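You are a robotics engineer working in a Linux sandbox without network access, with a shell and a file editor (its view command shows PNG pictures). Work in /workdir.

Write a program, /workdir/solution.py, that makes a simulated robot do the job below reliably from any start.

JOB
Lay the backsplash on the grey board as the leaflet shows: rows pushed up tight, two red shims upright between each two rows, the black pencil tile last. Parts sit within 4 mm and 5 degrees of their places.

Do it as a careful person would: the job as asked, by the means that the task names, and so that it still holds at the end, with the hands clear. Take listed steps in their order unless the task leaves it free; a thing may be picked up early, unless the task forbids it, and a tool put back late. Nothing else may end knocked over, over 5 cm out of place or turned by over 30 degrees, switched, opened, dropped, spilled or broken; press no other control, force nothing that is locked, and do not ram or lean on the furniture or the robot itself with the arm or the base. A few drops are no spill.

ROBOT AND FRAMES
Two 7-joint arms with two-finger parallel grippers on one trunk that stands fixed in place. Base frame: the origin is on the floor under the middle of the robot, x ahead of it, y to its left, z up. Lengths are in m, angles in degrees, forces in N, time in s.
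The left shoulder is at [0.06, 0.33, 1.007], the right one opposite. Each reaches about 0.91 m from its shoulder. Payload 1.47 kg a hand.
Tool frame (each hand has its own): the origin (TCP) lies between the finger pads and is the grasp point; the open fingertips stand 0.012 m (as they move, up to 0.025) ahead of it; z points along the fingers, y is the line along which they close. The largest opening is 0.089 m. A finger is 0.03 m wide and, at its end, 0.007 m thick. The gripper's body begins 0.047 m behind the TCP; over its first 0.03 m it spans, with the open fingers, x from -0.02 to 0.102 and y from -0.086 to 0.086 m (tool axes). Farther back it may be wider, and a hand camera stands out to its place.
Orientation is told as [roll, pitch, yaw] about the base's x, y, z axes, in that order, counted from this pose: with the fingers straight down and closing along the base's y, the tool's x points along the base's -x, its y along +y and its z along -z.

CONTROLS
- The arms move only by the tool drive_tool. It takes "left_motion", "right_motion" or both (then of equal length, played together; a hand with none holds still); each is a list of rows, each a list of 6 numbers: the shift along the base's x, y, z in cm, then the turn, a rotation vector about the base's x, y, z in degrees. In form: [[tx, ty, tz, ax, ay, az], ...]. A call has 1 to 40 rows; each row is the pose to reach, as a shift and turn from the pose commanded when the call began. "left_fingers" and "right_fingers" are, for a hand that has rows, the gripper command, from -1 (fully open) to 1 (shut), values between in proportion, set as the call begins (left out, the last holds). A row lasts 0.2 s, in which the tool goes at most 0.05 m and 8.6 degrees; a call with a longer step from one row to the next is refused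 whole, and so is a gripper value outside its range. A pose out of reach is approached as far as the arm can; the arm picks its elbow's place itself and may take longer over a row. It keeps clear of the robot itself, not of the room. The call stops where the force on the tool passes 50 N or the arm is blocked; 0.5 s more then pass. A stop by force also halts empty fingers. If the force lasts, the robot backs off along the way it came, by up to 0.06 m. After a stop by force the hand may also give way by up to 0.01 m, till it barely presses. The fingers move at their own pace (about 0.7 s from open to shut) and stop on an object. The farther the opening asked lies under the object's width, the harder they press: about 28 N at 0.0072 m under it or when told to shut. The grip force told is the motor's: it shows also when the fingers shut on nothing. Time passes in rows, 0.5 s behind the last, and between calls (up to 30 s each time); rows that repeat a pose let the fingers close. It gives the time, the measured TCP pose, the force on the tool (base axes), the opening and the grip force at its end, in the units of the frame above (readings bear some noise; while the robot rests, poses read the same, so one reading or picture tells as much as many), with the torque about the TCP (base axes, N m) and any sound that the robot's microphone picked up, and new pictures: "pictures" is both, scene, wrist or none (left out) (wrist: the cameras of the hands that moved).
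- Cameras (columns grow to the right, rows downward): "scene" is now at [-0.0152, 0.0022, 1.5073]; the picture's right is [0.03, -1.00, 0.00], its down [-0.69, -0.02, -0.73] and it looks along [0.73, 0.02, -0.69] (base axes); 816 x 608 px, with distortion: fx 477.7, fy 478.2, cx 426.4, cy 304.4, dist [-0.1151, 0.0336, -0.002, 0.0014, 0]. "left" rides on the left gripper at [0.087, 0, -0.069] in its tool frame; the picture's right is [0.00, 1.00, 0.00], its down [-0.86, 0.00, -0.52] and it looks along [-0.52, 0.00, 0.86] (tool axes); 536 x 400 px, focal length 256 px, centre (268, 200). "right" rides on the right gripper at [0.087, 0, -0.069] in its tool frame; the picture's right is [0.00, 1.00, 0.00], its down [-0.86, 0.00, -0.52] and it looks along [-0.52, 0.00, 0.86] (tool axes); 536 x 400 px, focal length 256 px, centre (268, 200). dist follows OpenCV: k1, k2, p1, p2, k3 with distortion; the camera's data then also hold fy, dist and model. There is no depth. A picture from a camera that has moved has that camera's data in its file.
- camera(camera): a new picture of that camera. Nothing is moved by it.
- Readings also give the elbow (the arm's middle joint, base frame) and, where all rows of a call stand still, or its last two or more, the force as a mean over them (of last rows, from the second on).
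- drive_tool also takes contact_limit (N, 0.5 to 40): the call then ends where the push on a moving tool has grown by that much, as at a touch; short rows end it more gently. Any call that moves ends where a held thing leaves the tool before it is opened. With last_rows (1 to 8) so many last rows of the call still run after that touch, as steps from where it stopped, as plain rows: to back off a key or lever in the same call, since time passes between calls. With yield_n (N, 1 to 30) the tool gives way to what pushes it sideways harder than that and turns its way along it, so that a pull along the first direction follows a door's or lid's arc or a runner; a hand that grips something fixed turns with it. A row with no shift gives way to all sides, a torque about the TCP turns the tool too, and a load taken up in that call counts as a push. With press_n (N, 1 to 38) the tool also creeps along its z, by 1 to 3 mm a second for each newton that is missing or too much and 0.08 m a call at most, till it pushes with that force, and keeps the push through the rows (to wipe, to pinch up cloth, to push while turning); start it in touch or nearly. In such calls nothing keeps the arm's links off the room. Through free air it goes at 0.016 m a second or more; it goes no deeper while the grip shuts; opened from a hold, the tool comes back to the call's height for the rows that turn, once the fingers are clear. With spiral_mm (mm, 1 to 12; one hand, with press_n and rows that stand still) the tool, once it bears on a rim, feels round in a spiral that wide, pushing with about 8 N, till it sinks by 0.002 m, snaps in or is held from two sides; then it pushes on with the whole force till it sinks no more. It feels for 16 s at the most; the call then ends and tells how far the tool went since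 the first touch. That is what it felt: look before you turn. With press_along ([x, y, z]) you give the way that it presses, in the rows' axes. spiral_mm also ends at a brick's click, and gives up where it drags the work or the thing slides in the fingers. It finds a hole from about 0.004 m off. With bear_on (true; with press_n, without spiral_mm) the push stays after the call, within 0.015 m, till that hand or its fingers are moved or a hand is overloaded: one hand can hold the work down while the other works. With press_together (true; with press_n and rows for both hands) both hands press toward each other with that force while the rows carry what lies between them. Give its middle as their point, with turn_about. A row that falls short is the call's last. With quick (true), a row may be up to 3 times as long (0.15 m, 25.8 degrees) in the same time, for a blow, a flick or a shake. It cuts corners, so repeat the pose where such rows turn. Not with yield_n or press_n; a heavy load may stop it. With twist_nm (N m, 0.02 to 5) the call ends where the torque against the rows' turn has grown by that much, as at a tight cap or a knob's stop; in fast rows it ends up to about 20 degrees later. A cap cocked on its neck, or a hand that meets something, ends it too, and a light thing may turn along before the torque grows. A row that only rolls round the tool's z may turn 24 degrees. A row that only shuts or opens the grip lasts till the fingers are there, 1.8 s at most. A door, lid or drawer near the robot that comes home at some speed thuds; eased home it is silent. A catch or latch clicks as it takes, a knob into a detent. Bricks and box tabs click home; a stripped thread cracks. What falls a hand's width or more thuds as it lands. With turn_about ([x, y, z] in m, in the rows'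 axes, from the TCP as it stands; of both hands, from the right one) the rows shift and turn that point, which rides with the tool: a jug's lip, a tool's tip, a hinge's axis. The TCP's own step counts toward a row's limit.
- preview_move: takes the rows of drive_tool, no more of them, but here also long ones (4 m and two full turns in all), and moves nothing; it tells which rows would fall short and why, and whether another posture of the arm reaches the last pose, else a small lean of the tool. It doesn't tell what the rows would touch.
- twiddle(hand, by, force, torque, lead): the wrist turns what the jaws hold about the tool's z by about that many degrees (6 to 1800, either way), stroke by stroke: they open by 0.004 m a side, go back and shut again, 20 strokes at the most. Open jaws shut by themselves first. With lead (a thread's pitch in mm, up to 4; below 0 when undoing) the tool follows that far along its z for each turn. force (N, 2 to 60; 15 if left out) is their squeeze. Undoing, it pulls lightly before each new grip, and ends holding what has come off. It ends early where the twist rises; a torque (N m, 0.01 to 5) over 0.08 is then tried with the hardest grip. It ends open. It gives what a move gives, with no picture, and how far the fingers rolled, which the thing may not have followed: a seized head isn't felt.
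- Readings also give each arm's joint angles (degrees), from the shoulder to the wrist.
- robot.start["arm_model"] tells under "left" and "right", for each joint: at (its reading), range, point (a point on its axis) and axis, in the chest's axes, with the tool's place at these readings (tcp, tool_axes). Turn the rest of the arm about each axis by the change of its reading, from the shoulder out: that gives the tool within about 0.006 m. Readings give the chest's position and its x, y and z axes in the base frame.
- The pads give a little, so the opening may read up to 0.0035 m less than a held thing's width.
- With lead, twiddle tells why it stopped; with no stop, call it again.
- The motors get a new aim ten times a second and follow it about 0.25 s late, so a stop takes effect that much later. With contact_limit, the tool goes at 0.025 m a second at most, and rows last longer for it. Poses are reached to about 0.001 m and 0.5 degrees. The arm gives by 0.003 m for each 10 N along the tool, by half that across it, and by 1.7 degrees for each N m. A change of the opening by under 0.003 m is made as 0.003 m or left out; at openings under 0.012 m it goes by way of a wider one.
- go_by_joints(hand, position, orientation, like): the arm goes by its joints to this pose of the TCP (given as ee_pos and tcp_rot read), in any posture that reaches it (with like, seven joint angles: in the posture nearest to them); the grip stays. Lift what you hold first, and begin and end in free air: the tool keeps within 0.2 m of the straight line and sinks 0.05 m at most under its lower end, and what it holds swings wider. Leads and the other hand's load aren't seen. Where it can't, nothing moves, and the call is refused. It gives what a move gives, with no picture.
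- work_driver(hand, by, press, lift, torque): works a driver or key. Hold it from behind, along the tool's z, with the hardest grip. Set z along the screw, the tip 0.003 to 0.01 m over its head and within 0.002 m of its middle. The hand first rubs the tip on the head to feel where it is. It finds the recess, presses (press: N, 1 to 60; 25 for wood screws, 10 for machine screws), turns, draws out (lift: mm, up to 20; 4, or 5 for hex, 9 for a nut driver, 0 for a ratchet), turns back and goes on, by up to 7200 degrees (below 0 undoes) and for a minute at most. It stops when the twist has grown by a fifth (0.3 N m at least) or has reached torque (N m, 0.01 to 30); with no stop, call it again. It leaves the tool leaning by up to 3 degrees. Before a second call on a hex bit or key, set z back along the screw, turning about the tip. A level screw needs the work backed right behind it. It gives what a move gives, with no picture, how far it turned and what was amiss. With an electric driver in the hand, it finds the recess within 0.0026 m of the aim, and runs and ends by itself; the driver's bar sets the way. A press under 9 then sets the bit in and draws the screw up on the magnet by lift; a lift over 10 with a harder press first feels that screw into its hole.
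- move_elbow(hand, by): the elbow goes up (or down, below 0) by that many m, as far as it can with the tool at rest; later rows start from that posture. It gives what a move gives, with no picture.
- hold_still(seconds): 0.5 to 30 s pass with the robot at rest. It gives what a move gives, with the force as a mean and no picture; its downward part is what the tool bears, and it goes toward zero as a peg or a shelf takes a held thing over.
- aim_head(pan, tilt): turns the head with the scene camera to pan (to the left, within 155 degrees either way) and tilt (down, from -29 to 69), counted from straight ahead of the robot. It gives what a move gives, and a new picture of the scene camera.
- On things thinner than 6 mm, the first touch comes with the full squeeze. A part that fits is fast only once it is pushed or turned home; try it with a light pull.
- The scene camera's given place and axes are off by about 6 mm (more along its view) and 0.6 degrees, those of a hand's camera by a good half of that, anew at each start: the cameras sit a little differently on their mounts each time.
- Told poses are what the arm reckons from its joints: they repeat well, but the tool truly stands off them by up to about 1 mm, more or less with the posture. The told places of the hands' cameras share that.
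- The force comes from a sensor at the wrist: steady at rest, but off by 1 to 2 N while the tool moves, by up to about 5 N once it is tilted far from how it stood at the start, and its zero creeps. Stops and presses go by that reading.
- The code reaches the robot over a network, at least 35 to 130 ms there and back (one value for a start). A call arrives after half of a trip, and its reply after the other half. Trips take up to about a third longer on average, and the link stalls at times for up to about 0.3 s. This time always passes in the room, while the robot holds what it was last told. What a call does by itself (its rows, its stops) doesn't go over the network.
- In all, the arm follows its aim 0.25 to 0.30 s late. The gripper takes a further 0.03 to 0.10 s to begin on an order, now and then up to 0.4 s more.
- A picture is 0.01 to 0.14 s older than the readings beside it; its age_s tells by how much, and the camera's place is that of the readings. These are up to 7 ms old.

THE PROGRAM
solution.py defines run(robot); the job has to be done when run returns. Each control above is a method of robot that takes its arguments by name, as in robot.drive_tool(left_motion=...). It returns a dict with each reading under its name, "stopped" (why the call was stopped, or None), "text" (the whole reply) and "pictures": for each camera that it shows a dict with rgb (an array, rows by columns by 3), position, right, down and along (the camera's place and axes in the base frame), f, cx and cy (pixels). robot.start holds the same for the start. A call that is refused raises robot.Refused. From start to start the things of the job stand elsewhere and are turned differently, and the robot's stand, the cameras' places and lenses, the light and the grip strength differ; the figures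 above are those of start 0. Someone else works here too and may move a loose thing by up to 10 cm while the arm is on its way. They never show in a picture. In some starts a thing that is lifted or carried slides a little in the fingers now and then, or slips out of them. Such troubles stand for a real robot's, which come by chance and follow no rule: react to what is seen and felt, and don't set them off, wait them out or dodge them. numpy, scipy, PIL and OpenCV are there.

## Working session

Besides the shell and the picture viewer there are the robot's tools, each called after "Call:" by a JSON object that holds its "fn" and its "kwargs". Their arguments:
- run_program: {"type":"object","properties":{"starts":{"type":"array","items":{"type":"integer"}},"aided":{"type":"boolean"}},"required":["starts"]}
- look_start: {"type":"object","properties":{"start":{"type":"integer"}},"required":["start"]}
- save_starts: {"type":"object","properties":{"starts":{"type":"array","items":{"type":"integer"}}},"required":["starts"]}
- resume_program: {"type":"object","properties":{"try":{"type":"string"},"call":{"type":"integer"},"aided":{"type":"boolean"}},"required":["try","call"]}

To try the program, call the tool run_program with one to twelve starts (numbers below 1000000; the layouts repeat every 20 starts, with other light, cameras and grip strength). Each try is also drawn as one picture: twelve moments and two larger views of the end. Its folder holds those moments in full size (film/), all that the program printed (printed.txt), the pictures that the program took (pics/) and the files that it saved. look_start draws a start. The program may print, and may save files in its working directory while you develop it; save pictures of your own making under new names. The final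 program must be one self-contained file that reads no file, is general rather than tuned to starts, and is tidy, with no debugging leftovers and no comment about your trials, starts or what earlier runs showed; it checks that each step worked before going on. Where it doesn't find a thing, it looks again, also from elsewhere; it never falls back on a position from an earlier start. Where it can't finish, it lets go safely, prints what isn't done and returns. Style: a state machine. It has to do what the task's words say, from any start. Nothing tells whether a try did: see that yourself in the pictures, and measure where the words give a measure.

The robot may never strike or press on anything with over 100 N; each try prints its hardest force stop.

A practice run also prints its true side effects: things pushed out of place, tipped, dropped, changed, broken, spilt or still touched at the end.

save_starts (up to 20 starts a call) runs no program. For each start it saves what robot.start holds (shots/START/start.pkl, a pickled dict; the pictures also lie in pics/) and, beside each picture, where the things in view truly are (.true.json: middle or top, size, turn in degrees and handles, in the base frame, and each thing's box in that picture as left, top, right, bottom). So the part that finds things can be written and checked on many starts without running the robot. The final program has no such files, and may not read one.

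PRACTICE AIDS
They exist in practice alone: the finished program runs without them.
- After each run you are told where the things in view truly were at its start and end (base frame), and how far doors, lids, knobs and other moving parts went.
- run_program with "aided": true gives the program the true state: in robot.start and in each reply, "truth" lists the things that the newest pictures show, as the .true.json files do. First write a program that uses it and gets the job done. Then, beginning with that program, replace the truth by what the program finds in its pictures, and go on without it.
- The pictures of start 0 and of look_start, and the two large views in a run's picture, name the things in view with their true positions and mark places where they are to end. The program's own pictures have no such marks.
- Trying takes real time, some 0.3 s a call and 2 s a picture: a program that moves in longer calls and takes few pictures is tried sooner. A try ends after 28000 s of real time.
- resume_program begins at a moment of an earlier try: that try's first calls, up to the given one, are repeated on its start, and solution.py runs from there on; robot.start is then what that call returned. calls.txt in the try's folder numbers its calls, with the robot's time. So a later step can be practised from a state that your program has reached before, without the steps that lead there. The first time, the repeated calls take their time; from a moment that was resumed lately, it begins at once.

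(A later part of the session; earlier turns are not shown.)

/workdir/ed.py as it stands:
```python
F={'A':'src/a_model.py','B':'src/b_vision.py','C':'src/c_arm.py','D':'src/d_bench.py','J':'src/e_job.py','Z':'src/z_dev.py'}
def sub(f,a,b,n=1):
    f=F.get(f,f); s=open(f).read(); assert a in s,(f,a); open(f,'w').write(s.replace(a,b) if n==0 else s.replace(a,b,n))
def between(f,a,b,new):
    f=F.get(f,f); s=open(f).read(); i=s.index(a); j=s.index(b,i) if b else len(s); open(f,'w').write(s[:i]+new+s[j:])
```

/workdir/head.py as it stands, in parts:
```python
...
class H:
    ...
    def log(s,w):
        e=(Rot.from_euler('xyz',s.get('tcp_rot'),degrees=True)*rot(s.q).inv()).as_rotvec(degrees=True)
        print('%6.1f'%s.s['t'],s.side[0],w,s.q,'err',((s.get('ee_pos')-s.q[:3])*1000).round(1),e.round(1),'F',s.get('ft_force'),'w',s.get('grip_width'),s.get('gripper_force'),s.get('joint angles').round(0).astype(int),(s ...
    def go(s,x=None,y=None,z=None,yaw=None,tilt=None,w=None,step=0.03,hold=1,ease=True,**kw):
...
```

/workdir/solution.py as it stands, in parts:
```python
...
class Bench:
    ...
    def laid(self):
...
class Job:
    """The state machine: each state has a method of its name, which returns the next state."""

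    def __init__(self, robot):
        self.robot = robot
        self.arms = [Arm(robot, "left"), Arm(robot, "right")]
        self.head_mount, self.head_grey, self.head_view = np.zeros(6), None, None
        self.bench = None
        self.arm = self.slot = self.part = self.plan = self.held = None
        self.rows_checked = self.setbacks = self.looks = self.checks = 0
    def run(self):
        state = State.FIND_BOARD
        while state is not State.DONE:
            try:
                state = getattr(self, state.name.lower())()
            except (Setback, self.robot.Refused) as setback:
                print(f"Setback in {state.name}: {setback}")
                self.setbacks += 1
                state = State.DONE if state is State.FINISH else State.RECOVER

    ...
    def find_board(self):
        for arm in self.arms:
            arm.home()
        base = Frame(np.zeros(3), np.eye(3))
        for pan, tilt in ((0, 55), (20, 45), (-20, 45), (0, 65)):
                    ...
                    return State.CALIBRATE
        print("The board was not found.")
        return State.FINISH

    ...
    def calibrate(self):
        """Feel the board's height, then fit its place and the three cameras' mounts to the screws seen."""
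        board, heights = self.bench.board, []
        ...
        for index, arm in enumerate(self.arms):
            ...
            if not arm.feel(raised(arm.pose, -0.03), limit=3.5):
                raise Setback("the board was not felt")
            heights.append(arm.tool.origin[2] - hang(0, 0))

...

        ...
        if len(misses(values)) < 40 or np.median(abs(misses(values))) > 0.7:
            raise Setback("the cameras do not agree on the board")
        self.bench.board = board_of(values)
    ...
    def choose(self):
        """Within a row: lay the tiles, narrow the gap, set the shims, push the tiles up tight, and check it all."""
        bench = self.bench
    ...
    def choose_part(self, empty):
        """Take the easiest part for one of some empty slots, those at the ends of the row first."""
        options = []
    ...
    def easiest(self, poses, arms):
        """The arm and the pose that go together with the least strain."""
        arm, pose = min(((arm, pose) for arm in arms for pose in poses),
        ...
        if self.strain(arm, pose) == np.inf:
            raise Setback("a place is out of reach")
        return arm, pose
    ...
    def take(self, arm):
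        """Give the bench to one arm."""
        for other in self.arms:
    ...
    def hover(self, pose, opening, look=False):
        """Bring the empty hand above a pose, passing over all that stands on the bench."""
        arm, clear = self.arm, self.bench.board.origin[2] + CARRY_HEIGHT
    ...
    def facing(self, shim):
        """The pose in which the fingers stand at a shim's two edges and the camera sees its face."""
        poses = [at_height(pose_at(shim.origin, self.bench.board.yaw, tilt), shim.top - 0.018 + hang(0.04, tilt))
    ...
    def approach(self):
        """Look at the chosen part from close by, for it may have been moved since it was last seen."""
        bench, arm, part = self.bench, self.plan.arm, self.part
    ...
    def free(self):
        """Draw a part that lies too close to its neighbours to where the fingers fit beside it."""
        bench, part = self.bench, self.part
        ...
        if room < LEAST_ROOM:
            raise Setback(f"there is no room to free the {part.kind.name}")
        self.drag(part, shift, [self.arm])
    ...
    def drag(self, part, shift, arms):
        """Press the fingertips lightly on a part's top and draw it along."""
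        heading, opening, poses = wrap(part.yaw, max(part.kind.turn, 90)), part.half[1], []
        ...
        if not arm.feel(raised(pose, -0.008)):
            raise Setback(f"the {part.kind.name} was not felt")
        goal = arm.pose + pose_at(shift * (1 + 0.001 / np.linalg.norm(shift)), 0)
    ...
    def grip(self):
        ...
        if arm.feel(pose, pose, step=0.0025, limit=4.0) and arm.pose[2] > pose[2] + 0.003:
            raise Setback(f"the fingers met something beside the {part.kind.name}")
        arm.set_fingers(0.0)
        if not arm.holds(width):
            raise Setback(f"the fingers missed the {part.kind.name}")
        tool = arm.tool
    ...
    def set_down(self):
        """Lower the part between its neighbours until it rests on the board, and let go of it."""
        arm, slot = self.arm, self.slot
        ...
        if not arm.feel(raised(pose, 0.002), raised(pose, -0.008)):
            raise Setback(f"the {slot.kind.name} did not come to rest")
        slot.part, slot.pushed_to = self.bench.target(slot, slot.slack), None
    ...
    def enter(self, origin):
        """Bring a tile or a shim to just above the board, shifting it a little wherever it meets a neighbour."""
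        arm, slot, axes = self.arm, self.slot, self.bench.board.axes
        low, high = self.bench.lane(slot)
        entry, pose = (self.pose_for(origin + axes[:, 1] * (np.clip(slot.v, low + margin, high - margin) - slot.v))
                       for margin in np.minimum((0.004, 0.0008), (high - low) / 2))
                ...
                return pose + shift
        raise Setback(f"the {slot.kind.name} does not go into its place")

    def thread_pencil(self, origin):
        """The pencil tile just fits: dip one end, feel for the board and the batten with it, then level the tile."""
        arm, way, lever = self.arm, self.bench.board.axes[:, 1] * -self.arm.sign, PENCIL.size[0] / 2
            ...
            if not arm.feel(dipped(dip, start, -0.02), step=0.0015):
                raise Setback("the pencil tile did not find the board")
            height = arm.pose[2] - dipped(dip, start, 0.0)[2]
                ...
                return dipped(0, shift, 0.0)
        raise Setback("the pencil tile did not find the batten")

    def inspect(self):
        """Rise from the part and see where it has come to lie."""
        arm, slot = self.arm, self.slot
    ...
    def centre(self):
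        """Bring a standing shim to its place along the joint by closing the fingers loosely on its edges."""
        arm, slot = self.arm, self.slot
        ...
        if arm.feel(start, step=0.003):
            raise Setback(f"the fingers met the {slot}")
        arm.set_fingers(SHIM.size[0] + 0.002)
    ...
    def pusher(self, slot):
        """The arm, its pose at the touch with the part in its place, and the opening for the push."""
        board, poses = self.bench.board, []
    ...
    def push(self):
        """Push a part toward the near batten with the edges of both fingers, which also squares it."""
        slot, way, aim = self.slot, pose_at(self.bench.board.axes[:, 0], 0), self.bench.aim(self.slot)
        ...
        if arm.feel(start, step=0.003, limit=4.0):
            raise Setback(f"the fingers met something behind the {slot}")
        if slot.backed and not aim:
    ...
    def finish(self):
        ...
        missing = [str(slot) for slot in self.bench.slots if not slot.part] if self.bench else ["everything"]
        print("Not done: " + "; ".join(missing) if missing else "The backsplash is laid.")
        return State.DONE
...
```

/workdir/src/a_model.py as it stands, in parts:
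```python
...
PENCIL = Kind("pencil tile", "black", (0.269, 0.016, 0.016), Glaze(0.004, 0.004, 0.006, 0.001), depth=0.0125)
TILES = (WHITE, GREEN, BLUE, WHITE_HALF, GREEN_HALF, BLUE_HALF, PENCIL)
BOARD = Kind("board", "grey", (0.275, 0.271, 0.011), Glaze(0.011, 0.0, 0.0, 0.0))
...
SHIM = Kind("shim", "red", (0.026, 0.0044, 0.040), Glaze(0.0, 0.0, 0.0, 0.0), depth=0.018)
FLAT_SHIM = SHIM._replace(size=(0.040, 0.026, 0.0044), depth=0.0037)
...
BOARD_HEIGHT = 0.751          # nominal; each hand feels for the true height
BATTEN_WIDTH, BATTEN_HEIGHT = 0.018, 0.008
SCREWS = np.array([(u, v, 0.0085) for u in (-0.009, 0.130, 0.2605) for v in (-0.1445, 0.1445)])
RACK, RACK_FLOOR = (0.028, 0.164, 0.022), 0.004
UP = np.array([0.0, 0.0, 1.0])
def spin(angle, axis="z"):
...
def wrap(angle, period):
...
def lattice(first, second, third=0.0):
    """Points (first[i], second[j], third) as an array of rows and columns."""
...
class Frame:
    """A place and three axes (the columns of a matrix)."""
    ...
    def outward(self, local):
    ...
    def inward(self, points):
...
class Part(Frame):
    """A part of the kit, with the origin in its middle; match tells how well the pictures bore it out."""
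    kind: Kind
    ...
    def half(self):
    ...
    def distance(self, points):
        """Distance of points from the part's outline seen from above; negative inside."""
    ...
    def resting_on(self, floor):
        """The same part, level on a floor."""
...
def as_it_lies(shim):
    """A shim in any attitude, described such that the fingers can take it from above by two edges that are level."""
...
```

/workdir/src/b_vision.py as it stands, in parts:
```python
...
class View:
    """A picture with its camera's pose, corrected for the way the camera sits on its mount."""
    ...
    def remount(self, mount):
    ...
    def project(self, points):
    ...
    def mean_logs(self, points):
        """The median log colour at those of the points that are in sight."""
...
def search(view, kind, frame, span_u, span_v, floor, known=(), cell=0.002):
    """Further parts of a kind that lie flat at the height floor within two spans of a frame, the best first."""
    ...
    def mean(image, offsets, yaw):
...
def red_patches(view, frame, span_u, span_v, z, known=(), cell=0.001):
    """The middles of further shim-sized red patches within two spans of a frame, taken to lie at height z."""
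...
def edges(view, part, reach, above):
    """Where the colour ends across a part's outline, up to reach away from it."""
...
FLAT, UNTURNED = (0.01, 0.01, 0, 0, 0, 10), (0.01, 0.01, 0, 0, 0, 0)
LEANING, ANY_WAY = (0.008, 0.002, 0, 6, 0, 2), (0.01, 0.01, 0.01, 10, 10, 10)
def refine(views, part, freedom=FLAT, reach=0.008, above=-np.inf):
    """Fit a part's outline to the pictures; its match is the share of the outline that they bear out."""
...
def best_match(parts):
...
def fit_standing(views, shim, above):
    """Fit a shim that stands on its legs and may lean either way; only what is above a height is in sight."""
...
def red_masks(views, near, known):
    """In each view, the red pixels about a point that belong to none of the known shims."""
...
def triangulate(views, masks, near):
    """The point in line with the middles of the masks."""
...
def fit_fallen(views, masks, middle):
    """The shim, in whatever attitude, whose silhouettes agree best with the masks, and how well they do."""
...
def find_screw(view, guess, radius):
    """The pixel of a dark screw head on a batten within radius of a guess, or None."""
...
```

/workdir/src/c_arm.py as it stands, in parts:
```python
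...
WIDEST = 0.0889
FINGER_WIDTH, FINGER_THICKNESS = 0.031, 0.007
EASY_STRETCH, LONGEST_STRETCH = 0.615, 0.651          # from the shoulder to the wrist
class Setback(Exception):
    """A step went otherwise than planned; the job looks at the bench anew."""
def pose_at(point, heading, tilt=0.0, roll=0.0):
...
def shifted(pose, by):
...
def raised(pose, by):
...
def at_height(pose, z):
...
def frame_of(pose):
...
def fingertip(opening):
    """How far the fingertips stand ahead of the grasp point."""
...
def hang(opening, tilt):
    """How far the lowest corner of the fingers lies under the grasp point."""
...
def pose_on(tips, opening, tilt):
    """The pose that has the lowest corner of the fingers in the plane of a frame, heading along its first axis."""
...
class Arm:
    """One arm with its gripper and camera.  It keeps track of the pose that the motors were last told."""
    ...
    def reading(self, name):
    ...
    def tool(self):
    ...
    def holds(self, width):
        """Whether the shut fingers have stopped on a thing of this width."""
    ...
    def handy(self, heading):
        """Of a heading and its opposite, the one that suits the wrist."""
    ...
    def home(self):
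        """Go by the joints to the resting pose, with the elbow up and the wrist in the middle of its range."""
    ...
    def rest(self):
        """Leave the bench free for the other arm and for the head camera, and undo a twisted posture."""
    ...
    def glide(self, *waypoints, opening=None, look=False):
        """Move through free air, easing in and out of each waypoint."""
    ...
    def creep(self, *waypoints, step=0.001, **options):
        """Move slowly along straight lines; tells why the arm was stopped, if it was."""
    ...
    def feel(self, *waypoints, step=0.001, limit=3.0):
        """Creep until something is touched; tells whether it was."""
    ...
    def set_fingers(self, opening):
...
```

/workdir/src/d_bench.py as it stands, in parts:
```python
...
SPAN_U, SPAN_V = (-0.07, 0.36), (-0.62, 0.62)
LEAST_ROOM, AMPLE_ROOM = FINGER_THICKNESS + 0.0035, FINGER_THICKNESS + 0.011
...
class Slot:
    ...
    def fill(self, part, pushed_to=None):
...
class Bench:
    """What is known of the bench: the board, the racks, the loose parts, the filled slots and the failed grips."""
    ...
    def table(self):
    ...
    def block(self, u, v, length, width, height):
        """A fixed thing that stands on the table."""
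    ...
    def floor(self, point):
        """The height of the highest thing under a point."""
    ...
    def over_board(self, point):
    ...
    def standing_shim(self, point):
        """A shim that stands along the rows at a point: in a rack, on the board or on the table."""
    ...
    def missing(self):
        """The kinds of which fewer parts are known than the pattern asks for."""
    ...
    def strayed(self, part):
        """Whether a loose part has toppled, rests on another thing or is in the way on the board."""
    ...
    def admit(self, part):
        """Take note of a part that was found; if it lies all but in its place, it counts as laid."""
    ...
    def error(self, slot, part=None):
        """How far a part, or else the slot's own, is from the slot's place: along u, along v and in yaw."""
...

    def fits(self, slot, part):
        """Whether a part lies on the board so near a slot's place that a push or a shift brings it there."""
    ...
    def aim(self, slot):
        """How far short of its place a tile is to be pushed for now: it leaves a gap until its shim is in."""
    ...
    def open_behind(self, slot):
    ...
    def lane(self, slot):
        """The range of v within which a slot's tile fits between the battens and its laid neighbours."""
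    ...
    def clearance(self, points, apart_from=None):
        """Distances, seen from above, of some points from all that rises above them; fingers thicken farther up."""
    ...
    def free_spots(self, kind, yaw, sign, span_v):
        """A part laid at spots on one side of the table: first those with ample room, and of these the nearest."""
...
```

View /workdir/v/a.png

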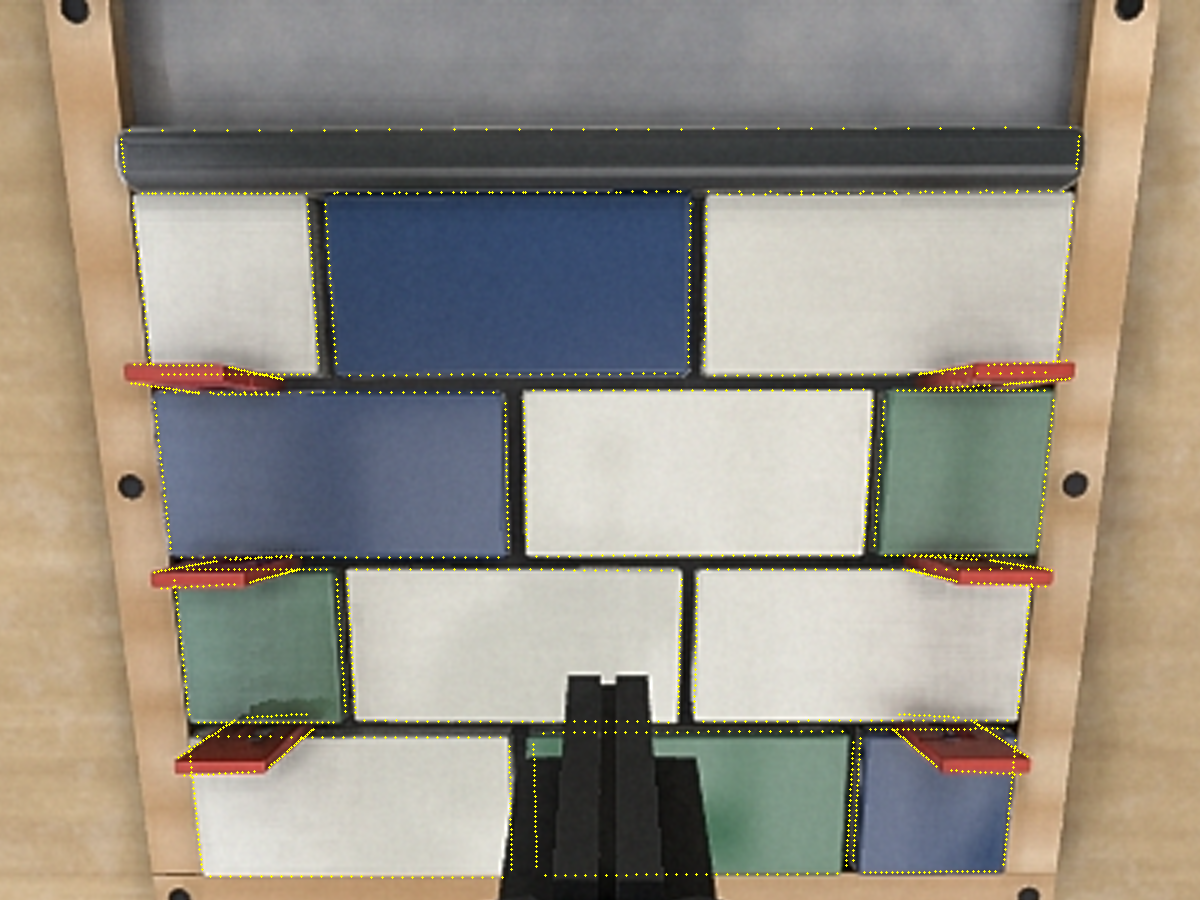

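```bash
cd /workdir && cat > src/e_job.py <<'E'

# -------------------------------------------------------------------------------------------------------- job

CARRY_HEIGHT = 0.052          # of a carried part's underside above the board, which clears the standing shims
TILTS = (0, 10, 20, 28)
HEAD_POSES = ((0, 55), (15, 48), (-15, 48), (0, 64))
GRIP_OFFSETS = (0, -0.01, 0.01, -0.02, 0.02, -0.028, 0.028)
SHIM_NUDGES = ((0, 0), (0.0015, 0), (-0.0015, 0), (0.003, 0), (-0.003, 0))
TILE_NUDGES = ((0, 0), (0.003, 0), (0, 0.003), (0, -0.003), (0.003, 0.005), (0.003, -0.005))
CORRECT_FROM = (0.0028, 0.0023, 3.0)          # errors along u, along v and in yaw
TOLERANCE = (0.004, 0.004, 5.0)
CORRECTIONS_ALLOWED, SEARCHES_ALLOWED, SETBACKS_ALLOWED, STEPS_ALLOWED = 3, 3, 30, 900

Grip = namedtuple("Grip", "cost arm tips pose room")


class State(Enum):
    FIND_BOARD = auto()
    CALIBRATE = auto()
    SURVEY = auto()
    SEEK = auto()
    CHOOSE = auto()
    APPROACH = auto()
    FREE = auto()
    GRIP = auto()
    CARRY = auto()
    SET_DOWN = auto()
    INSPECT = auto()
    SHIFT = auto()
    CENTRE = auto()
    PUSH = auto()
    CHECK = auto()
    PARK = auto()
    STAND_UP = auto()
    RECOVER = auto()
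    FINISH = auto()
    DONE = auto()


class Job:
    """The state machine: each state has a method of its name, which returns the next state."""

    def __init__(self, robot):
        self.robot = robot
        self.arms = [Arm(robot, "left"), Arm(robot, "right")]
        self.head_poses = cycle(HEAD_POSES)
        self.head_mount = self.head_grey = self.head_view = None
        self.bench = None
        self.arm = self.part = self.plan = self.held = None
        self.slot = None                      # where the part in work is to go; None if it is to be parked
        self.disturbed = False                # whether something may have struck the laid parts
        self.searches = self.setbacks = self.steps = 0

    def run(self):
        state = State.FIND_BOARD
        while state is not State.DONE:
            self.steps += 1
            try:
                state = getattr(self, state.name.lower())()
            except (Setback, self.robot.Refused) as setback:
                print(f"Setback in {state.name}: {setback}")
                self.setbacks += 1
                if state is State.FINISH:
                    return
                state = State.RECOVER if self.setbacks < SETBACKS_ALLOWED + 4 else State.FINISH

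    # -- getting to know the bench

    def turn_head(self):
        pan, tilt = next(self.head_poses)
        return self.robot.aim_head(pan=pan, tilt=tilt)["pictures"]["scene"]

    def head_look(self):
        for arm in self.arms:
            arm.rest()
        return View(self.robot.camera(camera="scene")["pictures"]["scene"], self.head_mount, self.head_grey)

    def find_board(self):
        for arm in self.arms:
            arm.home()
        base = Frame(np.zeros(3), np.eye(3))
        for _ in HEAD_POSES:
            view = View(self.turn_head())
            view.grey = view.mean_logs(lattice(np.arange(0.35, 0.75, 0.01), np.arange(-0.45, 0.45, 0.01), BOARD_HEIGHT))
            for found in search(view, BOARD, base, (0.3, 0.8), (-0.35, 0.35), BOARD_HEIGHT - BOARD.size[2], cell=0.004):
                board = Frame(found.origin, spin(wrap(found.yaw, 90)))
                board.origin = board.outward((-BOARD.size[0] / 2, 0, BOARD.size[2] / 2))
                if len(self.screws_in(view, board, 0.012)) >= 4:
                    self.bench, self.head_view = Bench(board), view
                    self.head_grey = self.grey_card(view)
                    return State.CALIBRATE
        print("The board was not found.")
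        return State.FINISH

    @staticmethod
    def screws_in(view, board, radius):
        found = [(screw, find_screw(view, board.outward(screw), radius)) for screw in SCREWS]
        return [(screw, pixel) for screw, pixel in found if pixel is not None]

    def grey_card(self, view):
        face = lattice(np.linspace(0.03, 0.25, 12), np.linspace(-0.11, 0.11, 12))
        return view.mean_logs(self.bench.board.outward(face))

    def calibrate(self):
        """Feel the board's height, then fit its place and the three cameras' mounts to the screws seen."""
        board, heights = self.bench.board, []
        sightings = [(2, self.head_view, self.screws_in(self.head_view, board, 0.012))]
        for index, arm in enumerate(self.arms):
            self.take(arm)
            for u, v, h, heading, tilt in ((0.11, 0.0, 0.19, 0, 20), (0.13, 0.0, 0.18, -90, 15),
                                           (0.13, 0.06, 0.09, -90, 0), (0.07, 0.09, 0.08, 0, 0)):
                pose = pose_at(board.outward((u, v * arm.sign, h)), board.yaw + heading * arm.sign, tilt)
                view = arm.glide(pose, opening=0.0, look=True)
                sightings.append((index, view, self.screws_in(view, board, 0.028)))
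                if arm.grey is None:
                    arm.grey = self.grey_card(view)
            arm.glide(at_height(arm.pose, board.origin[2] + hang(0, 0) + 0.012))
            if not arm.feel(raised(arm.pose, -0.03), limit=3.5):
                raise Setback("the board was not felt")
            heights.append(arm.tool.origin[2] - hang(0, 0))

        def board_of(values):
            origin = np.append(board.origin[:2] + values[:2], np.mean(heights))
            return Frame(origin, spin(board.yaw + np.degrees(values[2])))

        def misses(values):
            mounts, placed, result = values[3:].reshape(3, 6), board_of(values), []
            for index, view, screws in sightings:
                view.remount(mounts[index])
                result += [view.project(placed.outward(screw)) - pixel for screw, pixel in screws]
            return np.concatenate(result)

        doubt = np.concatenate([[1, 1, 1], np.tile([0.004] * 3 + [0.007] * 3, 2), [0.007] * 3 + [0.011] * 3])
        values = np.zeros(len(doubt))
        for softness in (5.0, 0.4):
            values = least_squares(lambda x: np.append(misses(x), 0.3 * x / doubt), values,
                                   loss="soft_l1", f_scale=softness, x_scale=0.001).x
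        if len(misses(values)) < 40 or np.median(abs(misses(values))) > 0.7:
            raise Setback("the cameras do not agree on the board")
        self.bench.board = board_of(values)
        self.arms[0].mount, self.arms[1].mount, self.head_mount = values[3:].reshape(3, 6)
        return State.SURVEY

    def survey(self):
        """Find the tiles on the table and the shims in their racks with the head camera."""
        view, bench = self.head_look(), self.bench
        bench.loose = []
        guesses = [part for kind in TILES
                   for part in search(view, kind, bench.board, SPAN_U, SPAN_V, bench.table, bench.parts)]
        for guess in sorted(guesses, key=lambda part: -part.match):
            taken = any(other.distance(guess.origin) < 0 or guess.distance(other.origin) < 0 for other in bench.parts)
            if guess.kind in bench.missing() and guess.match > 0.45 and not taken:
                part = refine([view], guess, reach=0.005)
                if part.match > 0.7 and not bench.over_board(part.origin):
                    bench.loose.append(part)
        for sign in (-1, 1):
            shims = []
            for point in red_patches(view, bench.board, (0.26, 0.34), sorted((sign * 0.2, sign * 0.45)),
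                                     bench.table + 0.033):
                shim = Part(point, spin(bench.board.yaw + 90), SHIM).resting_on(bench.table + RACK_FLOOR)
                shims.append(refine([view], shim, UNTURNED, 0.005, above=shim.top - 0.017))
            if len(shims) == 3:
                u, v, _ = bench.board.inward(np.mean([shim.origin for shim in shims], 0))
                bench.racks.setdefault(sign, bench.block(u, v, *RACK))
            bench.loose += shims
        return State.CHOOSE

    # -- searching for a lost part

    def seek(self):
        """Search for a part that is unaccounted for: follow up each sign of its colour with a close look."""
        bench = self.bench
        for view in self.overviews():
            for colour in dict.fromkeys(kind.colour for kind in bench.missing()):
                kinds = [kind for kind in bench.missing() if kind.colour == colour]
                for point in self.signs(view, kinds)[:2]:
                    part = self.examine(point, kinds)
                    if part:
                        bench.admit(part)
                        return State.CHOOSE
        self.searches += 1
        self.turn_head()
        return State.SURVEY

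    def overviews(self):
        """The head camera's picture, then those of the hands from above either side and above the board."""
        yield self.head_look()
        board = self.bench.board
        for arm, v in zip(self.arms * 2, (0.38, -0.38, 0.05)):
            self.take(arm)
            yield arm.glide(pose_at(board.outward((0.18, v, 0.18)), board.yaw, 28), opening=WIDEST, look=True)

    def signs(self, view, kinds):
        """Points where a view shows something like one of some kinds, the likeliest first."""
        bench = self.bench
        if SHIM in kinds:
            return red_patches(view, bench.board, (SPAN_U[0], 0.44), SPAN_V, bench.board.origin[2], bench.parts)
        guesses = [part for kind in kinds
                   for part in search(view, kind, bench.board, SPAN_U, SPAN_V, bench.table + 0.008, bench.parts)]
        return [guess.origin for guess in sorted(guesses, key=lambda part: -part.match)]

    def examine(self, point, kinds):
        """Look at a point from three sides; gives the new part of one of some kinds that lies there, or None."""
        bench, board = self.bench, self.bench.board
        u, v, _ = board.inward(point)
        poses = [pose_at(board.outward((u + du, v + dv, 0.16 if PENCIL in kinds else 0.10)), board.yaw, 28)
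                 for du, dv in ((-0.015, 0), (-0.095, 0.085), (-0.095, -0.085))]
        arm = min(self.arms, key=lambda arm: arm.stretch(poses[0]))
        poses = [pose for pose in poses if self.strain(arm, pose) < np.inf]
        if len(poses) < 2:
            return None
        self.take(arm)
        views = [arm.glide(pose, opening=WIDEST, look=True) for pose in poses]
        part = self.shim_in(views, point) if SHIM in kinds else self.tile_in(views, point, kinds)
        if not part or any(other.kind.colour == part.kind.colour and other.distance(part.origin) < 0.003
                           and abs(other.origin[2] - part.origin[2]) < 0.004 for other in bench.parts):
            return None
        if part.kind in (*TILES, FLAT_SHIM):
            level = refine(views, part.resting_on(bench.floor(part.origin)), reach=0.004)
            return level if level.match > part.match - 0.1 else part
        return part

    def tile_in(self, views, point, kinds):
        """The tile near a point, which may lie tilted or on top of others."""
        bench = self.bench
        spans = [(middle - 0.04, middle + 0.04) for middle in bench.board.inward(point)[:2]]
        guesses = [guess for kind, lift in product(kinds, (0.0, 0.011, 0.022))
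                   for guess in search(views[0], kind, bench.board, *spans, bench.table + lift, bench.parts)[:2]]
        part = best_match(refine(views, refine(views, guess, ANY_WAY, 0.01), ANY_WAY, 0.004) for guess in guesses)
        return part if part and part.match > 0.5 else None

    def shim_in(self, views, point):
        """The shim near a point, standing or fallen."""
        masks = red_masks(views, point, self.bench.parts)
        if min(map(cv2.countNonZero, masks)) < 30:
            return None
        middle = triangulate(views, masks, point)
        guess = self.bench.standing_shim(middle)
        shim = fit_standing(views, guess, guess.top - 0.017)
        if shim.match > 0.85:
            return shim
        shim, overlap = fit_fallen(views, masks, middle)
        return as_it_lies(shim) if overlap > 0.45 else None

    # -- deciding what comes next

    def choose(self):
        """Clear away what has strayed and find what is missing; otherwise go on with the first unfinished row."""
        bench = self.bench
        if self.setbacks > SETBACKS_ALLOWED or self.steps > STEPS_ALLOWED:
            return State.FINISH
        strays = [part for part in bench.loose if bench.strayed(part)]
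        if strays:
            self.slot, self.part = None, max(strays, key=lambda part: part.top)
            self.plan = self.best_grip(self.part, None)
            if not self.plan:
                raise Setback(f"the {self.part.kind.name} is out of reach")
            return State.APPROACH
        if bench.missing() and self.searches < SEARCHES_ALLOWED:
            return State.SEEK
        if self.disturbed:
            return State.CHECK
        for row in bench.rows:
            state = self.correction_in(row) or self.step_in(row)
            if state:
                return state
        return State.FINISH

    def correction_in(self, row):
        """The state that corrects a part that was measured to be off its place, if there is one."""
        for slot in row:
            if slot.part and slot.corrections < CORRECTIONS_ALLOWED:
                residue = self.bench.residue(slot)
                off_u, off_v, turned = abs(residue) > CORRECT_FROM
                if (turned or off_u and residue[0] > 0) and self.bench.open_behind(slot):
                    state = State.PUSH
                elif off_u or off_v:
                    state = State.CENTRE if slot.kind is SHIM else State.SHIFT
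                else:
                    continue
                self.slot, slot.corrections = slot, slot.corrections + 1
                return state
        return None

    def step_in(self, row):
        """Within a row: lay the tiles, narrow the gap, set the shims, push the tiles up tight, and check it all."""
        tiles = [slot for slot in row if slot.kind is not SHIM]
        if not all(slot.part for slot in tiles):
            return self.choose_part([slot for slot in tiles if not slot.part])
        due = [slot for slot in tiles if slot.pushed_to != self.bench.aim(slot) and self.bench.open_behind(slot)]
        ends = [slot for slot in due if slot.backed]
        shims = [slot for slot in row if not slot.part]
        if shims and not ends:
            return self.choose_part(shims)
        if due:
            self.slot = min(ends or due, key=lambda slot: self.pusher(slot)[0] is not self.arm)
            return State.PUSH
        return None if all(slot.checked for slot in row) else State.CHECK

    def choose_part(self, empty):
        """Take the easiest part for one of some empty slots, those at the ends of the row first."""
        options = []
        for slot in empty:
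            grips = [(self.best_grip(part, slot), part) for part in self.bench.loose if part.kind is slot.kind]
            grip, part = min((pair for pair in grips if pair[0]), key=lambda pair: pair[0].cost, default=(None, None))
            if grip:
                options.append(((not slot.at_end, grip.room < LEAST_ROOM, grip.arm is not self.arm), slot, part, grip))
        if not options:
            print(f"No {empty[0].kind.name} is in sight and in reach.")
            return State.FINISH
        _, self.slot, self.part, self.plan = min(options, key=lambda option: option[0])
        return State.APPROACH

    def strain(self, arm, *poses):
        """How awkward some poses are for an arm; infinite if one is out of reach or the hand has no room there."""
        stretch = max(arm.stretch(raised(pose, 0.04)) for pose in poses)
        if stretch > LONGEST_STRETCH or not all(map(self.bench.hand_is_clear, poses)):
            return np.inf
        return 0.1 * (poses[0][4] + abs(poses[0][5])) + 100 * max(0.0, stretch - EASY_STRETCH)

    def easiest(self, poses, arms):
        """The arm and the pose that go together with the least strain."""
        arm, pose = min(product(arms, poses), key=lambda option: self.strain(*option) + option[0].stretch(option[1]))
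        if self.strain(arm, pose) == np.inf:
            raise Setback("a place is out of reach")
        return arm, pose

    def grips(self, part, slot):
        """Ways to take a part across its width: the frames of the fingertips, each with the room that they have."""
        farthest = max(part.half[0] - (0.02 if slot else 0.0), 0.0)
        for way, offset in product(np.arange(0, 180, part.kind.turn), GRIP_OFFSETS):
            if abs(offset) <= farthest:
                axes = part.axes @ spin(way)
                tips = Frame(part.origin + axes @ (offset, 0, part.half[2] - part.kind.depth), axes)
                yield tips, self.bench.room(part, tips)

    def best_grip(self, part, slot):
        """The best way for either arm to take a part such that it also reaches the slot, if any, or None."""
        board, options = self.bench.board, []
        goal = self.bench.target(slot, slot.slack).origin if slot else part.origin
        for (tips, room), arm, tilt in product(self.grips(part, slot), self.arms, TILTS):
            tips = Frame(tips.origin, tips.axes @ spin(arm.handy(tips.yaw) - tips.yaw))
            poses, turned = [pose_on(tips, part.kind.size[1], tilt)], board.yaw - 90 * arm.sign
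            if slot:
                poses.append(pose_at(goal + spin(turned - tips.yaw) @ (poses[0][:3] - part.origin), turned, tilt))
            cost = (self.strain(arm, *poses) + 100 * (room < LEAST_ROOM) + 500 * (AMPLE_ROOM - room)
                    + 100 * abs(tips.inward(part.origin)[0]) + 0.02 * abs(tips.yaw)
                    + 10 * np.linalg.norm(part.origin - goal) + 20 * max(0.0, -arm.sign * board.inward(part.origin)[1]))
            if cost < np.inf:
                options.append(Grip(cost, arm, tips, poses[0], room))
        return min(options, key=lambda grip: grip.cost, default=None)

    # -- fetching a part

    def take(self, arm):
        """Give the bench to one arm."""
        for other in self.arms:
            if other is not arm or other.twist > 100:
                other.rest()
        self.arm = arm

    def hover(self, pose, opening, look=False):
        """Bring the empty hand above a pose, passing over all that stands on the bench."""
        arm, clear = self.arm, self.bench.board.origin[2] + CARRY_HEIGHT
        above = at_height(pose, max(clear + hang(0.018, pose[4]), pose[2] + 0.05))
        if arm.pose[2] < clear + hang(0.018, arm.pose[4]) - 0.004:
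            arm.glide(at_height(arm.pose, clear + hang(0.018, arm.pose[4])))
        return arm.glide(above, opening=opening, look=look)

    def facing(self, shim):
        """The pose in which the fingers stand at a shim's two edges and the camera sees its face."""
        heading = self.arm.handy(shim.yaw + 90)
        poses = [at_height(pose_at(shim.origin, heading, tilt), shim.top - SHIM.depth + hang(0.04, tilt))
                 for tilt in TILTS]
        return self.easiest(poses, [self.arm])[1]

    def approach(self):
        """Look at the chosen part from close by, for it may have been moved since it was last seen."""
        bench, arm, part = self.bench, self.plan.arm, self.part
        self.take(arm)
        if part.kind is SHIM:
            view = self.hover(self.facing(part), 0.056, look=True)
            seen = refine([view], part, UNTURNED, above=part.top - SHIM.depth)
        else:
            view = self.hover(self.plan.pose, min(part.kind.size[1] + 0.03, WIDEST), look=True)
            seen = refine([view], part)
        if seen.match < min(0.75 * part.match, 0.7) or not seen.match:
            raise Setback(f"the {part.kind.name} is not where it was")
        bench.loose.remove(part)
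        for index, other in enumerate(bench.loose):
            if other.kind in TILES and other.distance(seen.origin) < 0.1:
                near = refine([view], other, (0.003, 0.003, 0, 0, 0, 2), 0.004)
                bench.loose[index] = near if near.match > 0.85 else other
        bench.loose.append(seen)
        self.part, self.plan = seen, self.best_grip(seen, self.slot)
        if not self.plan or self.plan.arm is not arm:
            return State.CHOOSE
        return State.GRIP if self.plan.room >= LEAST_ROOM else State.FREE

    def free(self):
        """Draw a part that lies too close to its neighbours to where the fingers fit beside it."""
        bench, part, options = self.bench, self.part, []
        least = min(bench.clearance(part.footprint, part).min() - 0.001, 0.003)
        nearest = min(bench.board.inward(part.origin)[0], 0.0)
        bench.loose.remove(part)
        for angle in np.arange(0, 360, 30):
            for length in np.arange(0.008, 0.065, 0.007):
                moved = replace(part, origin=part.origin + spin(part.yaw + angle)[:, 0] * length)
                if bench.clearance(moved.footprint).min() < least or bench.board.inward(moved.origin)[0] < nearest:
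                    break
                room = max(room for _, room in self.grips(moved, self.slot))
                options.append((min(room, LEAST_ROOM + 0.005) - length / 20, room, moved))
        _, room, moved = max(options, key=lambda option: option[0], default=(0, 0, None))
        if room < LEAST_ROOM:
            raise Setback(f"there is no room to free the {part.kind.name}")
        self.drag(part, moved.origin - part.origin)
        bench.loose.append(moved)
        self.part, self.plan = moved, self.best_grip(moved, self.slot)
        return State.APPROACH if self.plan else State.CHOOSE

    def drag(self, part, shift):
        """Press the fingertips lightly on a part's top and draw it along."""
        heading, opening, poses = wrap(part.yaw, part.kind.turn), part.half[1] / 2, []
        for tilt in TILTS:
            pose = pose_at(np.zeros(3), heading, tilt)
            corner = frame_of(pose).outward((-FINGER_WIDTH / 2 * (tilt > 0), 0, fingertip(opening)))
            poses.append(shifted(pose, part.outward(part.half * UP) - corner))
        arm, pose = self.easiest(poses, self.arms)
        self.take(arm)
        self.hover(pose, opening)
        arm.glide(raised(pose, 0.015))
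        if not arm.feel(raised(pose, -0.008), step=0.0015):
            raise Setback(f"the {part.kind.name} was not felt")
        goal = shifted(arm.pose, shift * (1 + 0.001 / np.linalg.norm(shift)))
        arm.creep(arm.pose, goal, goal, step=0.0015, press_n=5, press_along=[0, 0, -1])
        arm.glide(raised(arm.pose, 0.015))

    def grip(self):
        plan, part = self.plan, self.part
        self.bench.failed_grips.append(plan.tips)
        self.close_on(part, plan.pose, part.kind.size[1] + plan.room - FINGER_THICKNESS)
        self.bench.failed_grips.pop()
        return State.CARRY if self.slot else State.PARK

    def close_on(self, part, pose, opening):
        """Feel the open fingers down beside a part and shut them; beside a flat shim they go right to the floor."""
        arm, normal = self.arm, part.axes[:, 2]
        above = shifted(pose, normal * (part.kind.depth + 0.004))
        arm.glide(at_height(above, arm.pose[2]), above, opening=opening)
        deepest, step = (shifted(pose, -0.005 * normal), 0.001) if part.kind is FLAT_SHIM else (pose, 0.0025)
        touched = arm.feel(deepest, deepest, step=step, limit=4.0)
        if touched and (arm.pose - pose)[:3] @ normal > 0.4 * part.kind.depth:
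            raise Setback(f"the fingers met something beside the {part.kind.name}")
        arm.set_fingers(0.0)
        if not arm.holds(part.kind.size[1]):
            raise Setback(f"the fingers missed the {part.kind.name}")
        self.held = Part(arm.tool.inward(part.origin) * (1, 0, 1), arm.tool.axes.T @ part.axes, part.kind)
        self.bench.loose.remove(part)

    # -- laying it

    def pose_for(self, origin, pitch=0.0, heading=None):
        """The pose that brings the held part's middle to a point, pitched so far, and by default along the rows."""
        heading = self.bench.board.yaw - 90 * self.arm.sign if heading is None else heading
        tilt = np.degrees(np.arctan2(self.held.axes[0, 2], -self.held.axes[2, 2])) + pitch
        pose = pose_at(np.zeros(3), heading, tilt)
        return shifted(pose, origin - frame_of(pose).outward(self.held.origin))

    def bring(self, *waypoints):
        """Lift the held part, carry it along some waypoints and make sure that it is still in the fingers."""
        arm = self.arm
        z = max(waypoints[-1][2], arm.pose[2] + 0.04)
        arm.glide(*(at_height(pose, z) for pose in (arm.pose, *waypoints)))
        if not arm.holds(self.held.kind.size[1]):
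            raise Setback(f"the {self.held.kind.name} has left the fingers")

    def let_go(self):
        self.arm.set_fingers(0.026 if self.held.kind is SHIM else self.arm.opening + 0.0045)
        self.held = None

    def carry(self):
        """Carry the part round the laid rows to above its slot."""
        slot, board = self.slot, self.bench.board
        above = self.pose_for(self.bench.target(slot, slot.slack).origin + CARRY_HEIGHT * UP)
        (u, v, _), far = board.inward(self.arm.pose[:3]), board.inward(above[:3])[0]
        if slot.kind is PENCIL:
            v = np.sign(v) * max(abs(v), PENCIL.size[0] / 2 + BOARD.size[1] / 2 + BATTEN_WIDTH)
        corner = pose_at(board.outward((far, v, 0)), *above[3:])
        self.bring(*([corner] if slot.kind is PENCIL or slot.row and far > u + 0.03 else []), above)
        return State.SET_DOWN

    def set_down(self):
        """Lower the part between its neighbours until it rests on the board, and let go of it."""
        slot = self.slot
        target = self.bench.target(slot, slot.slack)
        pose = self.thread_pencil(target.origin) if slot.kind is PENCIL else self.enter(target.origin)
        if not self.arm.feel(raised(pose, 0.002), raised(pose, -0.008)):
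            raise Setback(f"the {slot.kind.name} did not come to rest")
        self.let_go()
        slot.fill(target)
        return State.INSPECT

    def enter(self, origin):
        """Bring a tile or a shim to just above the board, shifting it a little wherever it meets a neighbour.

        A touch lower than the battens' tops is the board itself, met early by a part that has slid in the fingers.
        """
        arm, slot, axes = self.arm, self.slot, self.bench.board.axes
        low, high = self.bench.lane(slot)
        entry, pose = (self.pose_for(origin + axes[:, 1] * (np.clip(slot.v, low + margin, high - margin) - slot.v))
                       for margin in np.minimum((0.004, 0.0008), (high - low) / 2))
        arm.glide(at_height(entry, arm.pose[2]))
        for nudge in SHIM_NUDGES if slot.kind is SHIM else TILE_NUDGES:
            start = raised(shifted(entry, axes[:, :2] @ nudge), 0.003)
            arm.glide(at_height(arm.pose, start[2] + 0.016), raised(start, 0.016))
            if arm.feel(start, step=0.0015):
                if arm.pose[2] > entry[2] + BATTEN_HEIGHT - 0.0015:
                    continue
                start = at_height(start, arm.pose[2] + 0.0015)
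                arm.creep(start)
            if not np.allclose(entry, pose) and arm.feel(start + pose - entry):
                return raised(arm.pose + (entry - pose) * 0.3, -0.003)
            return raised(start + pose - entry, -0.003)
        raise Setback(f"the {slot.kind.name} does not go into its place")

    def thread_pencil(self, origin):
        """The pencil tile just fits: dip one end, feel for the board and the batten with it, then level the tile."""
        arm, way, lever = self.arm, self.bench.board.axes[:, 1] * -self.arm.sign, PENCIL.size[0] / 2
        dip, sag = 5.0, 0.0

        def dipped(pitch, shift, height):
            rise = np.sin(np.radians(pitch)) * lever
            return self.pose_for(origin + way * shift + (rise + height) * UP, sag - pitch)

        for start in (-0.012, -0.035):
            arm.glide(at_height(arm.pose, dipped(dip, start, 0.025)[2]), dipped(dip, start, 0.025))
            if not arm.feel(dipped(dip, start, -0.02), step=0.0015):
                raise Setback("the pencil tile did not find the board")
            height = arm.pose[2] - dipped(dip, start, 0.0)[2]
            arm.creep(dipped(dip, start, height + 0.003))
            if arm.feel(dipped(dip, start + 0.035, height + 0.003), limit=2.5):
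                shift = (arm.pose - dipped(dip, 0.0, 0.0))[:3] @ way - 0.0006
                sag = np.degrees(height / lever)
                arm.creep(dipped(dip + sag, shift, 0.003))
                arm.feel(dipped(0, shift, 0.003), step=0.001)
                return dipped(0, shift, 0.0)
        raise Setback("the pencil tile did not find the batten")

    def inspect(self):
        """Rise from the part and see where it has come to lie."""
        arm, slot = self.arm, self.slot
        view = arm.glide(raised(arm.pose, 0.012), raised(arm.pose, 0.045 if slot.kind is SHIM else 0.06), look=True)
        if slot.kind is SHIM:
            views = [view, self.hover(self.facing(slot.part), 0.056, look=True)]
            seen = fit_standing(views, slot.part, self.bench.board.origin[2] + 0.014)
        else:
            seen = refine([view], slot.part)
        if seen.match < 0.55:
            slot.fill(None)
            raise Setback(f"the {slot} is not where it was put")
        slot.part = seen
        return State.CHOOSE

    def shift(self):
        """Draw a laid tile to its place."""
        bench, slot = self.bench, self.slot
        shift = -bench.board.axes[:, :2] @ bench.residue(slot)[:2]
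        self.drag(slot.part, shift)
        moved = replace(slot.part, origin=slot.part.origin + shift)
        slot.fill(moved, None if bench.open_behind(slot) else slot.pushed_to)
        return State.INSPECT

    def centre(self):
        """Bring a standing shim to its place along the joint by closing the fingers loosely on its edges."""
        slot, board = self.slot, self.bench.board
        shift = -board.axes[:, 1] * self.bench.error(slot)[1]
        self.take(min(self.arms, key=lambda arm: np.linalg.norm(arm.shoulder - slot.part.origin)))
        arm, start = self.arm, self.facing(slot.part.resting_on(board.origin[2]))
        self.hover(start, 0.04)
        if arm.feel(start, step=0.003):
            raise Setback(f"the fingers met the {slot}")
        arm.set_fingers(SHIM.size[0] + 0.001)
        arm.feel(shifted(start, shift), shifted(start, shift), limit=12.0)
        arm.set_fingers(0.04)
        slot.fill(replace(slot.part, origin=slot.part.origin + shift))
        return State.INSPECT

    # -- pushing a row up tight

    def pusher(self, slot):
        """The arm, its pose at the touch with the part in its place, and the opening for the push."""
        board, poses = self.bench.board, []
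        opening = min(slot.kind.size[0] - 0.024, 0.07)
        for tilt in TILTS:
            sine, cosine = np.sin(np.radians(tilt)), np.cos(np.radians(tilt))
            lead = 0.0145 * cosine + (0.0055 / cosine - fingertip(opening)) * sine
            u = slot.u + slot.kind.size[1] / 2 + lead + slot.slack + 0.005
            poses.append(pose_at(board.outward((u, slot.v, 0.003 + hang(opening, tilt))), board.yaw, tilt))
        arm, start = self.easiest(poses, self.arms)
        return arm, shifted(start, -board.axes[:, 0] * (slot.slack + 0.005)), opening

    def push(self):
        """Push a part toward the near batten with the edges of both fingers, which also squares it."""
        bench, slot = self.bench, self.slot
        way, aim, (u, v, yaw) = bench.board.axes[:, 0], bench.aim(slot), bench.error(slot)
        arm, pose, opening = self.pusher(slot)
        self.take(arm)
        start = shifted(pose, way * (max(u, 0) + 0.005 + 0.0007 * abs(yaw)))
        self.hover(start, opening)
        arm.glide(raised(start, 0.018))
        if arm.feel(start, step=0.003, limit=4.0):
            raise Setback(f"the fingers met something behind the {slot}")
        if slot.backed and not aim:
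            arm.feel(*[shifted(pose, -0.004 * way)] * 2, step=0.0007, limit=5.0 + 4 * slot.corrections)
        else:
            arm.feel(*[shifted(pose, aim * way)] * 3, step=0.0007, limit=4.0 + 4 * slot.corrections)
        pushed = bench.target(slot, max((arm.tool.origin - pose[:3]) @ way, 0))
        slot.fill(replace(pushed, origin=pushed.origin + bench.board.axes[:, 1] * v), aim)
        back = shifted(arm.pose, 0.004 * way)
        arm.glide(back, raised(back, CARRY_HEIGHT))
        return State.CHOOSE

    def check(self):
        """Measure all that is laid, in two pictures from above."""
        bench, board = self.bench, self.bench.board
        poses = [pose_at(board.outward((u, 0.0, 0.13)), board.yaw, tilt) for u, tilt in ((0.14, 20), (0.01, 15))]
        self.take(self.arm if self.strain(self.arm, *poses) < 3 else self.easiest(poses[:1], self.arms)[0])
        views = [self.arm.glide(pose, opening=0.0, look=True) for pose in poses]
        for slot in bench.slots:
            if slot.part:
                if slot.kind is SHIM:
                    seen = fit_standing(views, slot.part.resting_on(board.origin[2]), board.origin[2] + 0.013)
                else:
                    seen = refine(views, slot.part, reach=0.008 if self.disturbed else 0.004)
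                slot.part, slot.checked = seen if seen.match > 0.45 else None, True
        self.disturbed = False
        return State.CHOOSE

    # -- putting right a part that has strayed

    def park(self):
        """Put the held part down on a free spot of the table; a shim that is on its side or head is let topple."""
        arm, kind, bench = self.arm, self.held.kind, self.bench
        flat, toppling = kind is FLAT_SHIM, kind not in (*TILES, SHIM, FLAT_SHIM)
        heading = bench.board.yaw + 90 * arm.sign * np.sign(self.held.axes[0, 0]) * flat
        self.slot = None
        for spot in bench.free_spots(kind, bench.board.yaw + 90 * arm.sign * flat, arm.sign,
                                     (0.28, 0.41) if flat else (0.22, 0.55)):
            pose = self.pose_for(spot.origin, 30.0 * toppling, heading)
            if self.strain(arm, pose, *(self.stand_up_poses(spot) if flat else ())) < np.inf:
                break
        else:
            raise Setback(f"there is no free spot for the {kind.name}")
        self.bring(raised(pose, CARRY_HEIGHT + BOARD.size[2]))
        arm.glide(raised(pose, 0.025))
        if not arm.feel(raised(pose, -0.015), step=0.0015):
            raise Setback(f"the {kind.name} did not come to rest")
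        self.let_go()
        arm.glide(raised(arm.pose, 0.04))
        if not toppling:
            bench.loose.append(spot)
        self.part = spot if flat else None
        return State.STAND_UP if flat else State.CHOOSE

    @staticmethod
    def stand_up_poses(shim):
        """The pose in which the fingers' corners take a flat shim by its bridge, and that which has it on its legs."""
        corner, lever = (FINGER_WIDTH / 2, 0, fingertip(FLAT_SHIM.size[1])), shim.half[0] - 0.0035
        for tilt, point in ((-25, (-lever, 0, -0.0015)), (65, (-0.0015, 0, lever + shim.half[0] - shim.half[2]))):
            pose = pose_at(np.zeros(3), wrap(shim.yaw + 180, 360), tilt)
            yield shifted(pose, shim.outward(point) - frame_of(pose).outward(corner))

    def stand_up(self):
        """Take a flat shim by its edges, turn it by a right angle and stand it on the table."""
        arm, shim, opening = self.arm, self.part, FLAT_SHIM.size[1] + 0.012
        lying, standing = self.stand_up_poses(shim)
        self.hover(lying, opening)
        self.close_on(shim, lying, opening)
        self.bring(raised(standing, 0.035))
        arm.glide(raised(standing, 0.012))
        if not arm.feel(raised(standing, -0.012), step=0.0007, limit=2.5):
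            raise Setback("the shim did not come to stand")
        self.let_go()
        arm.set_fingers(0.05)
        arm.glide(raised(standing, 0.08), pose_at(standing[:3] + 0.08 * UP, standing[3]))
        self.bench.loose.append(Part(shim.origin, spin(shim.yaw + 90), SHIM).resting_on(self.bench.table))
        return State.CHOOSE

    # -- trouble and the end

    def recover(self):
        """Put down what the hand still holds and draw back; the part in work has to be found anew."""
        arm, bench = self.arm, self.bench
        if self.held and arm.holds(self.held.kind.size[1]):
            if self.slot:
                return State.PARK
            arm.feel(at_height(arm.pose, bench.table), step=0.003)
        self.held = None
        if arm:
            if arm.reading("gripper_force") > 5:
                arm.set_fingers(arm.opening + 0.005)
            arm.glide(at_height(arm.pose, max(arm.pose[2], 0.85)))
        if self.head_mount is None:
            return State.FIND_BOARD if self.setbacks < len(HEAD_POSES) else State.FINISH
        bench.loose = [part for part in bench.loose if part is not self.part]
        self.disturbed = any(slot.part for slot in bench.slots)
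        return State.CHOOSE

    def finish(self):
        """Tell what isn't done, going by the last measurements, and take the hands away."""
        faults = ["the board is empty"]
        if self.bench:
            faults = [f"the {slot} is missing" for slot in self.bench.slots if not slot.part]
            faults += [f"the {slot} is off its place" for slot in self.bench.slots
                       if slot.part and not self.bench.in_place(slot, TOLERANCE)]
        print("Not done: " + "; ".join(faults) + "." if faults else "The backsplash is laid.")
        for arm in self.arms:
            arm.rest()
        return State.DONE


def run(robot):
    Job(robot).run()
E
python3 - <<'E'
from ed import *
sub('D','''    def fits(self, slot, part):''','''    def residue(self, slot):
        """The error of a laid part, less what a push is still to remove and what its lane shows to be mismeasured."""
        u, v, yaw = self.error(slot)
        low, high = self.lane(slot)
        v = np.clip(v, min(low - slot.v, 0), max(high - slot.v, 0))
        return np.array([0, v, 0] if slot.pushed_to is None else [u - slot.pushed_to, v, yaw])

    def in_place(self, slot, tolerance):
        """Whether a laid part is within tolerance; the tiles fix the yaw of a shim, so its lean is what counts."""
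        u, v, angle = self.error(slot)
        if slot.kind is SHIM:
            angle = np.degrees(np.arccos(min(slot.part.axes[2, 2], 1)))
        return bool(np.all(np.abs([u, v, angle]) <= tolerance))

    def fits(self, slot, part):''')
E
```

```text
(no output)
```

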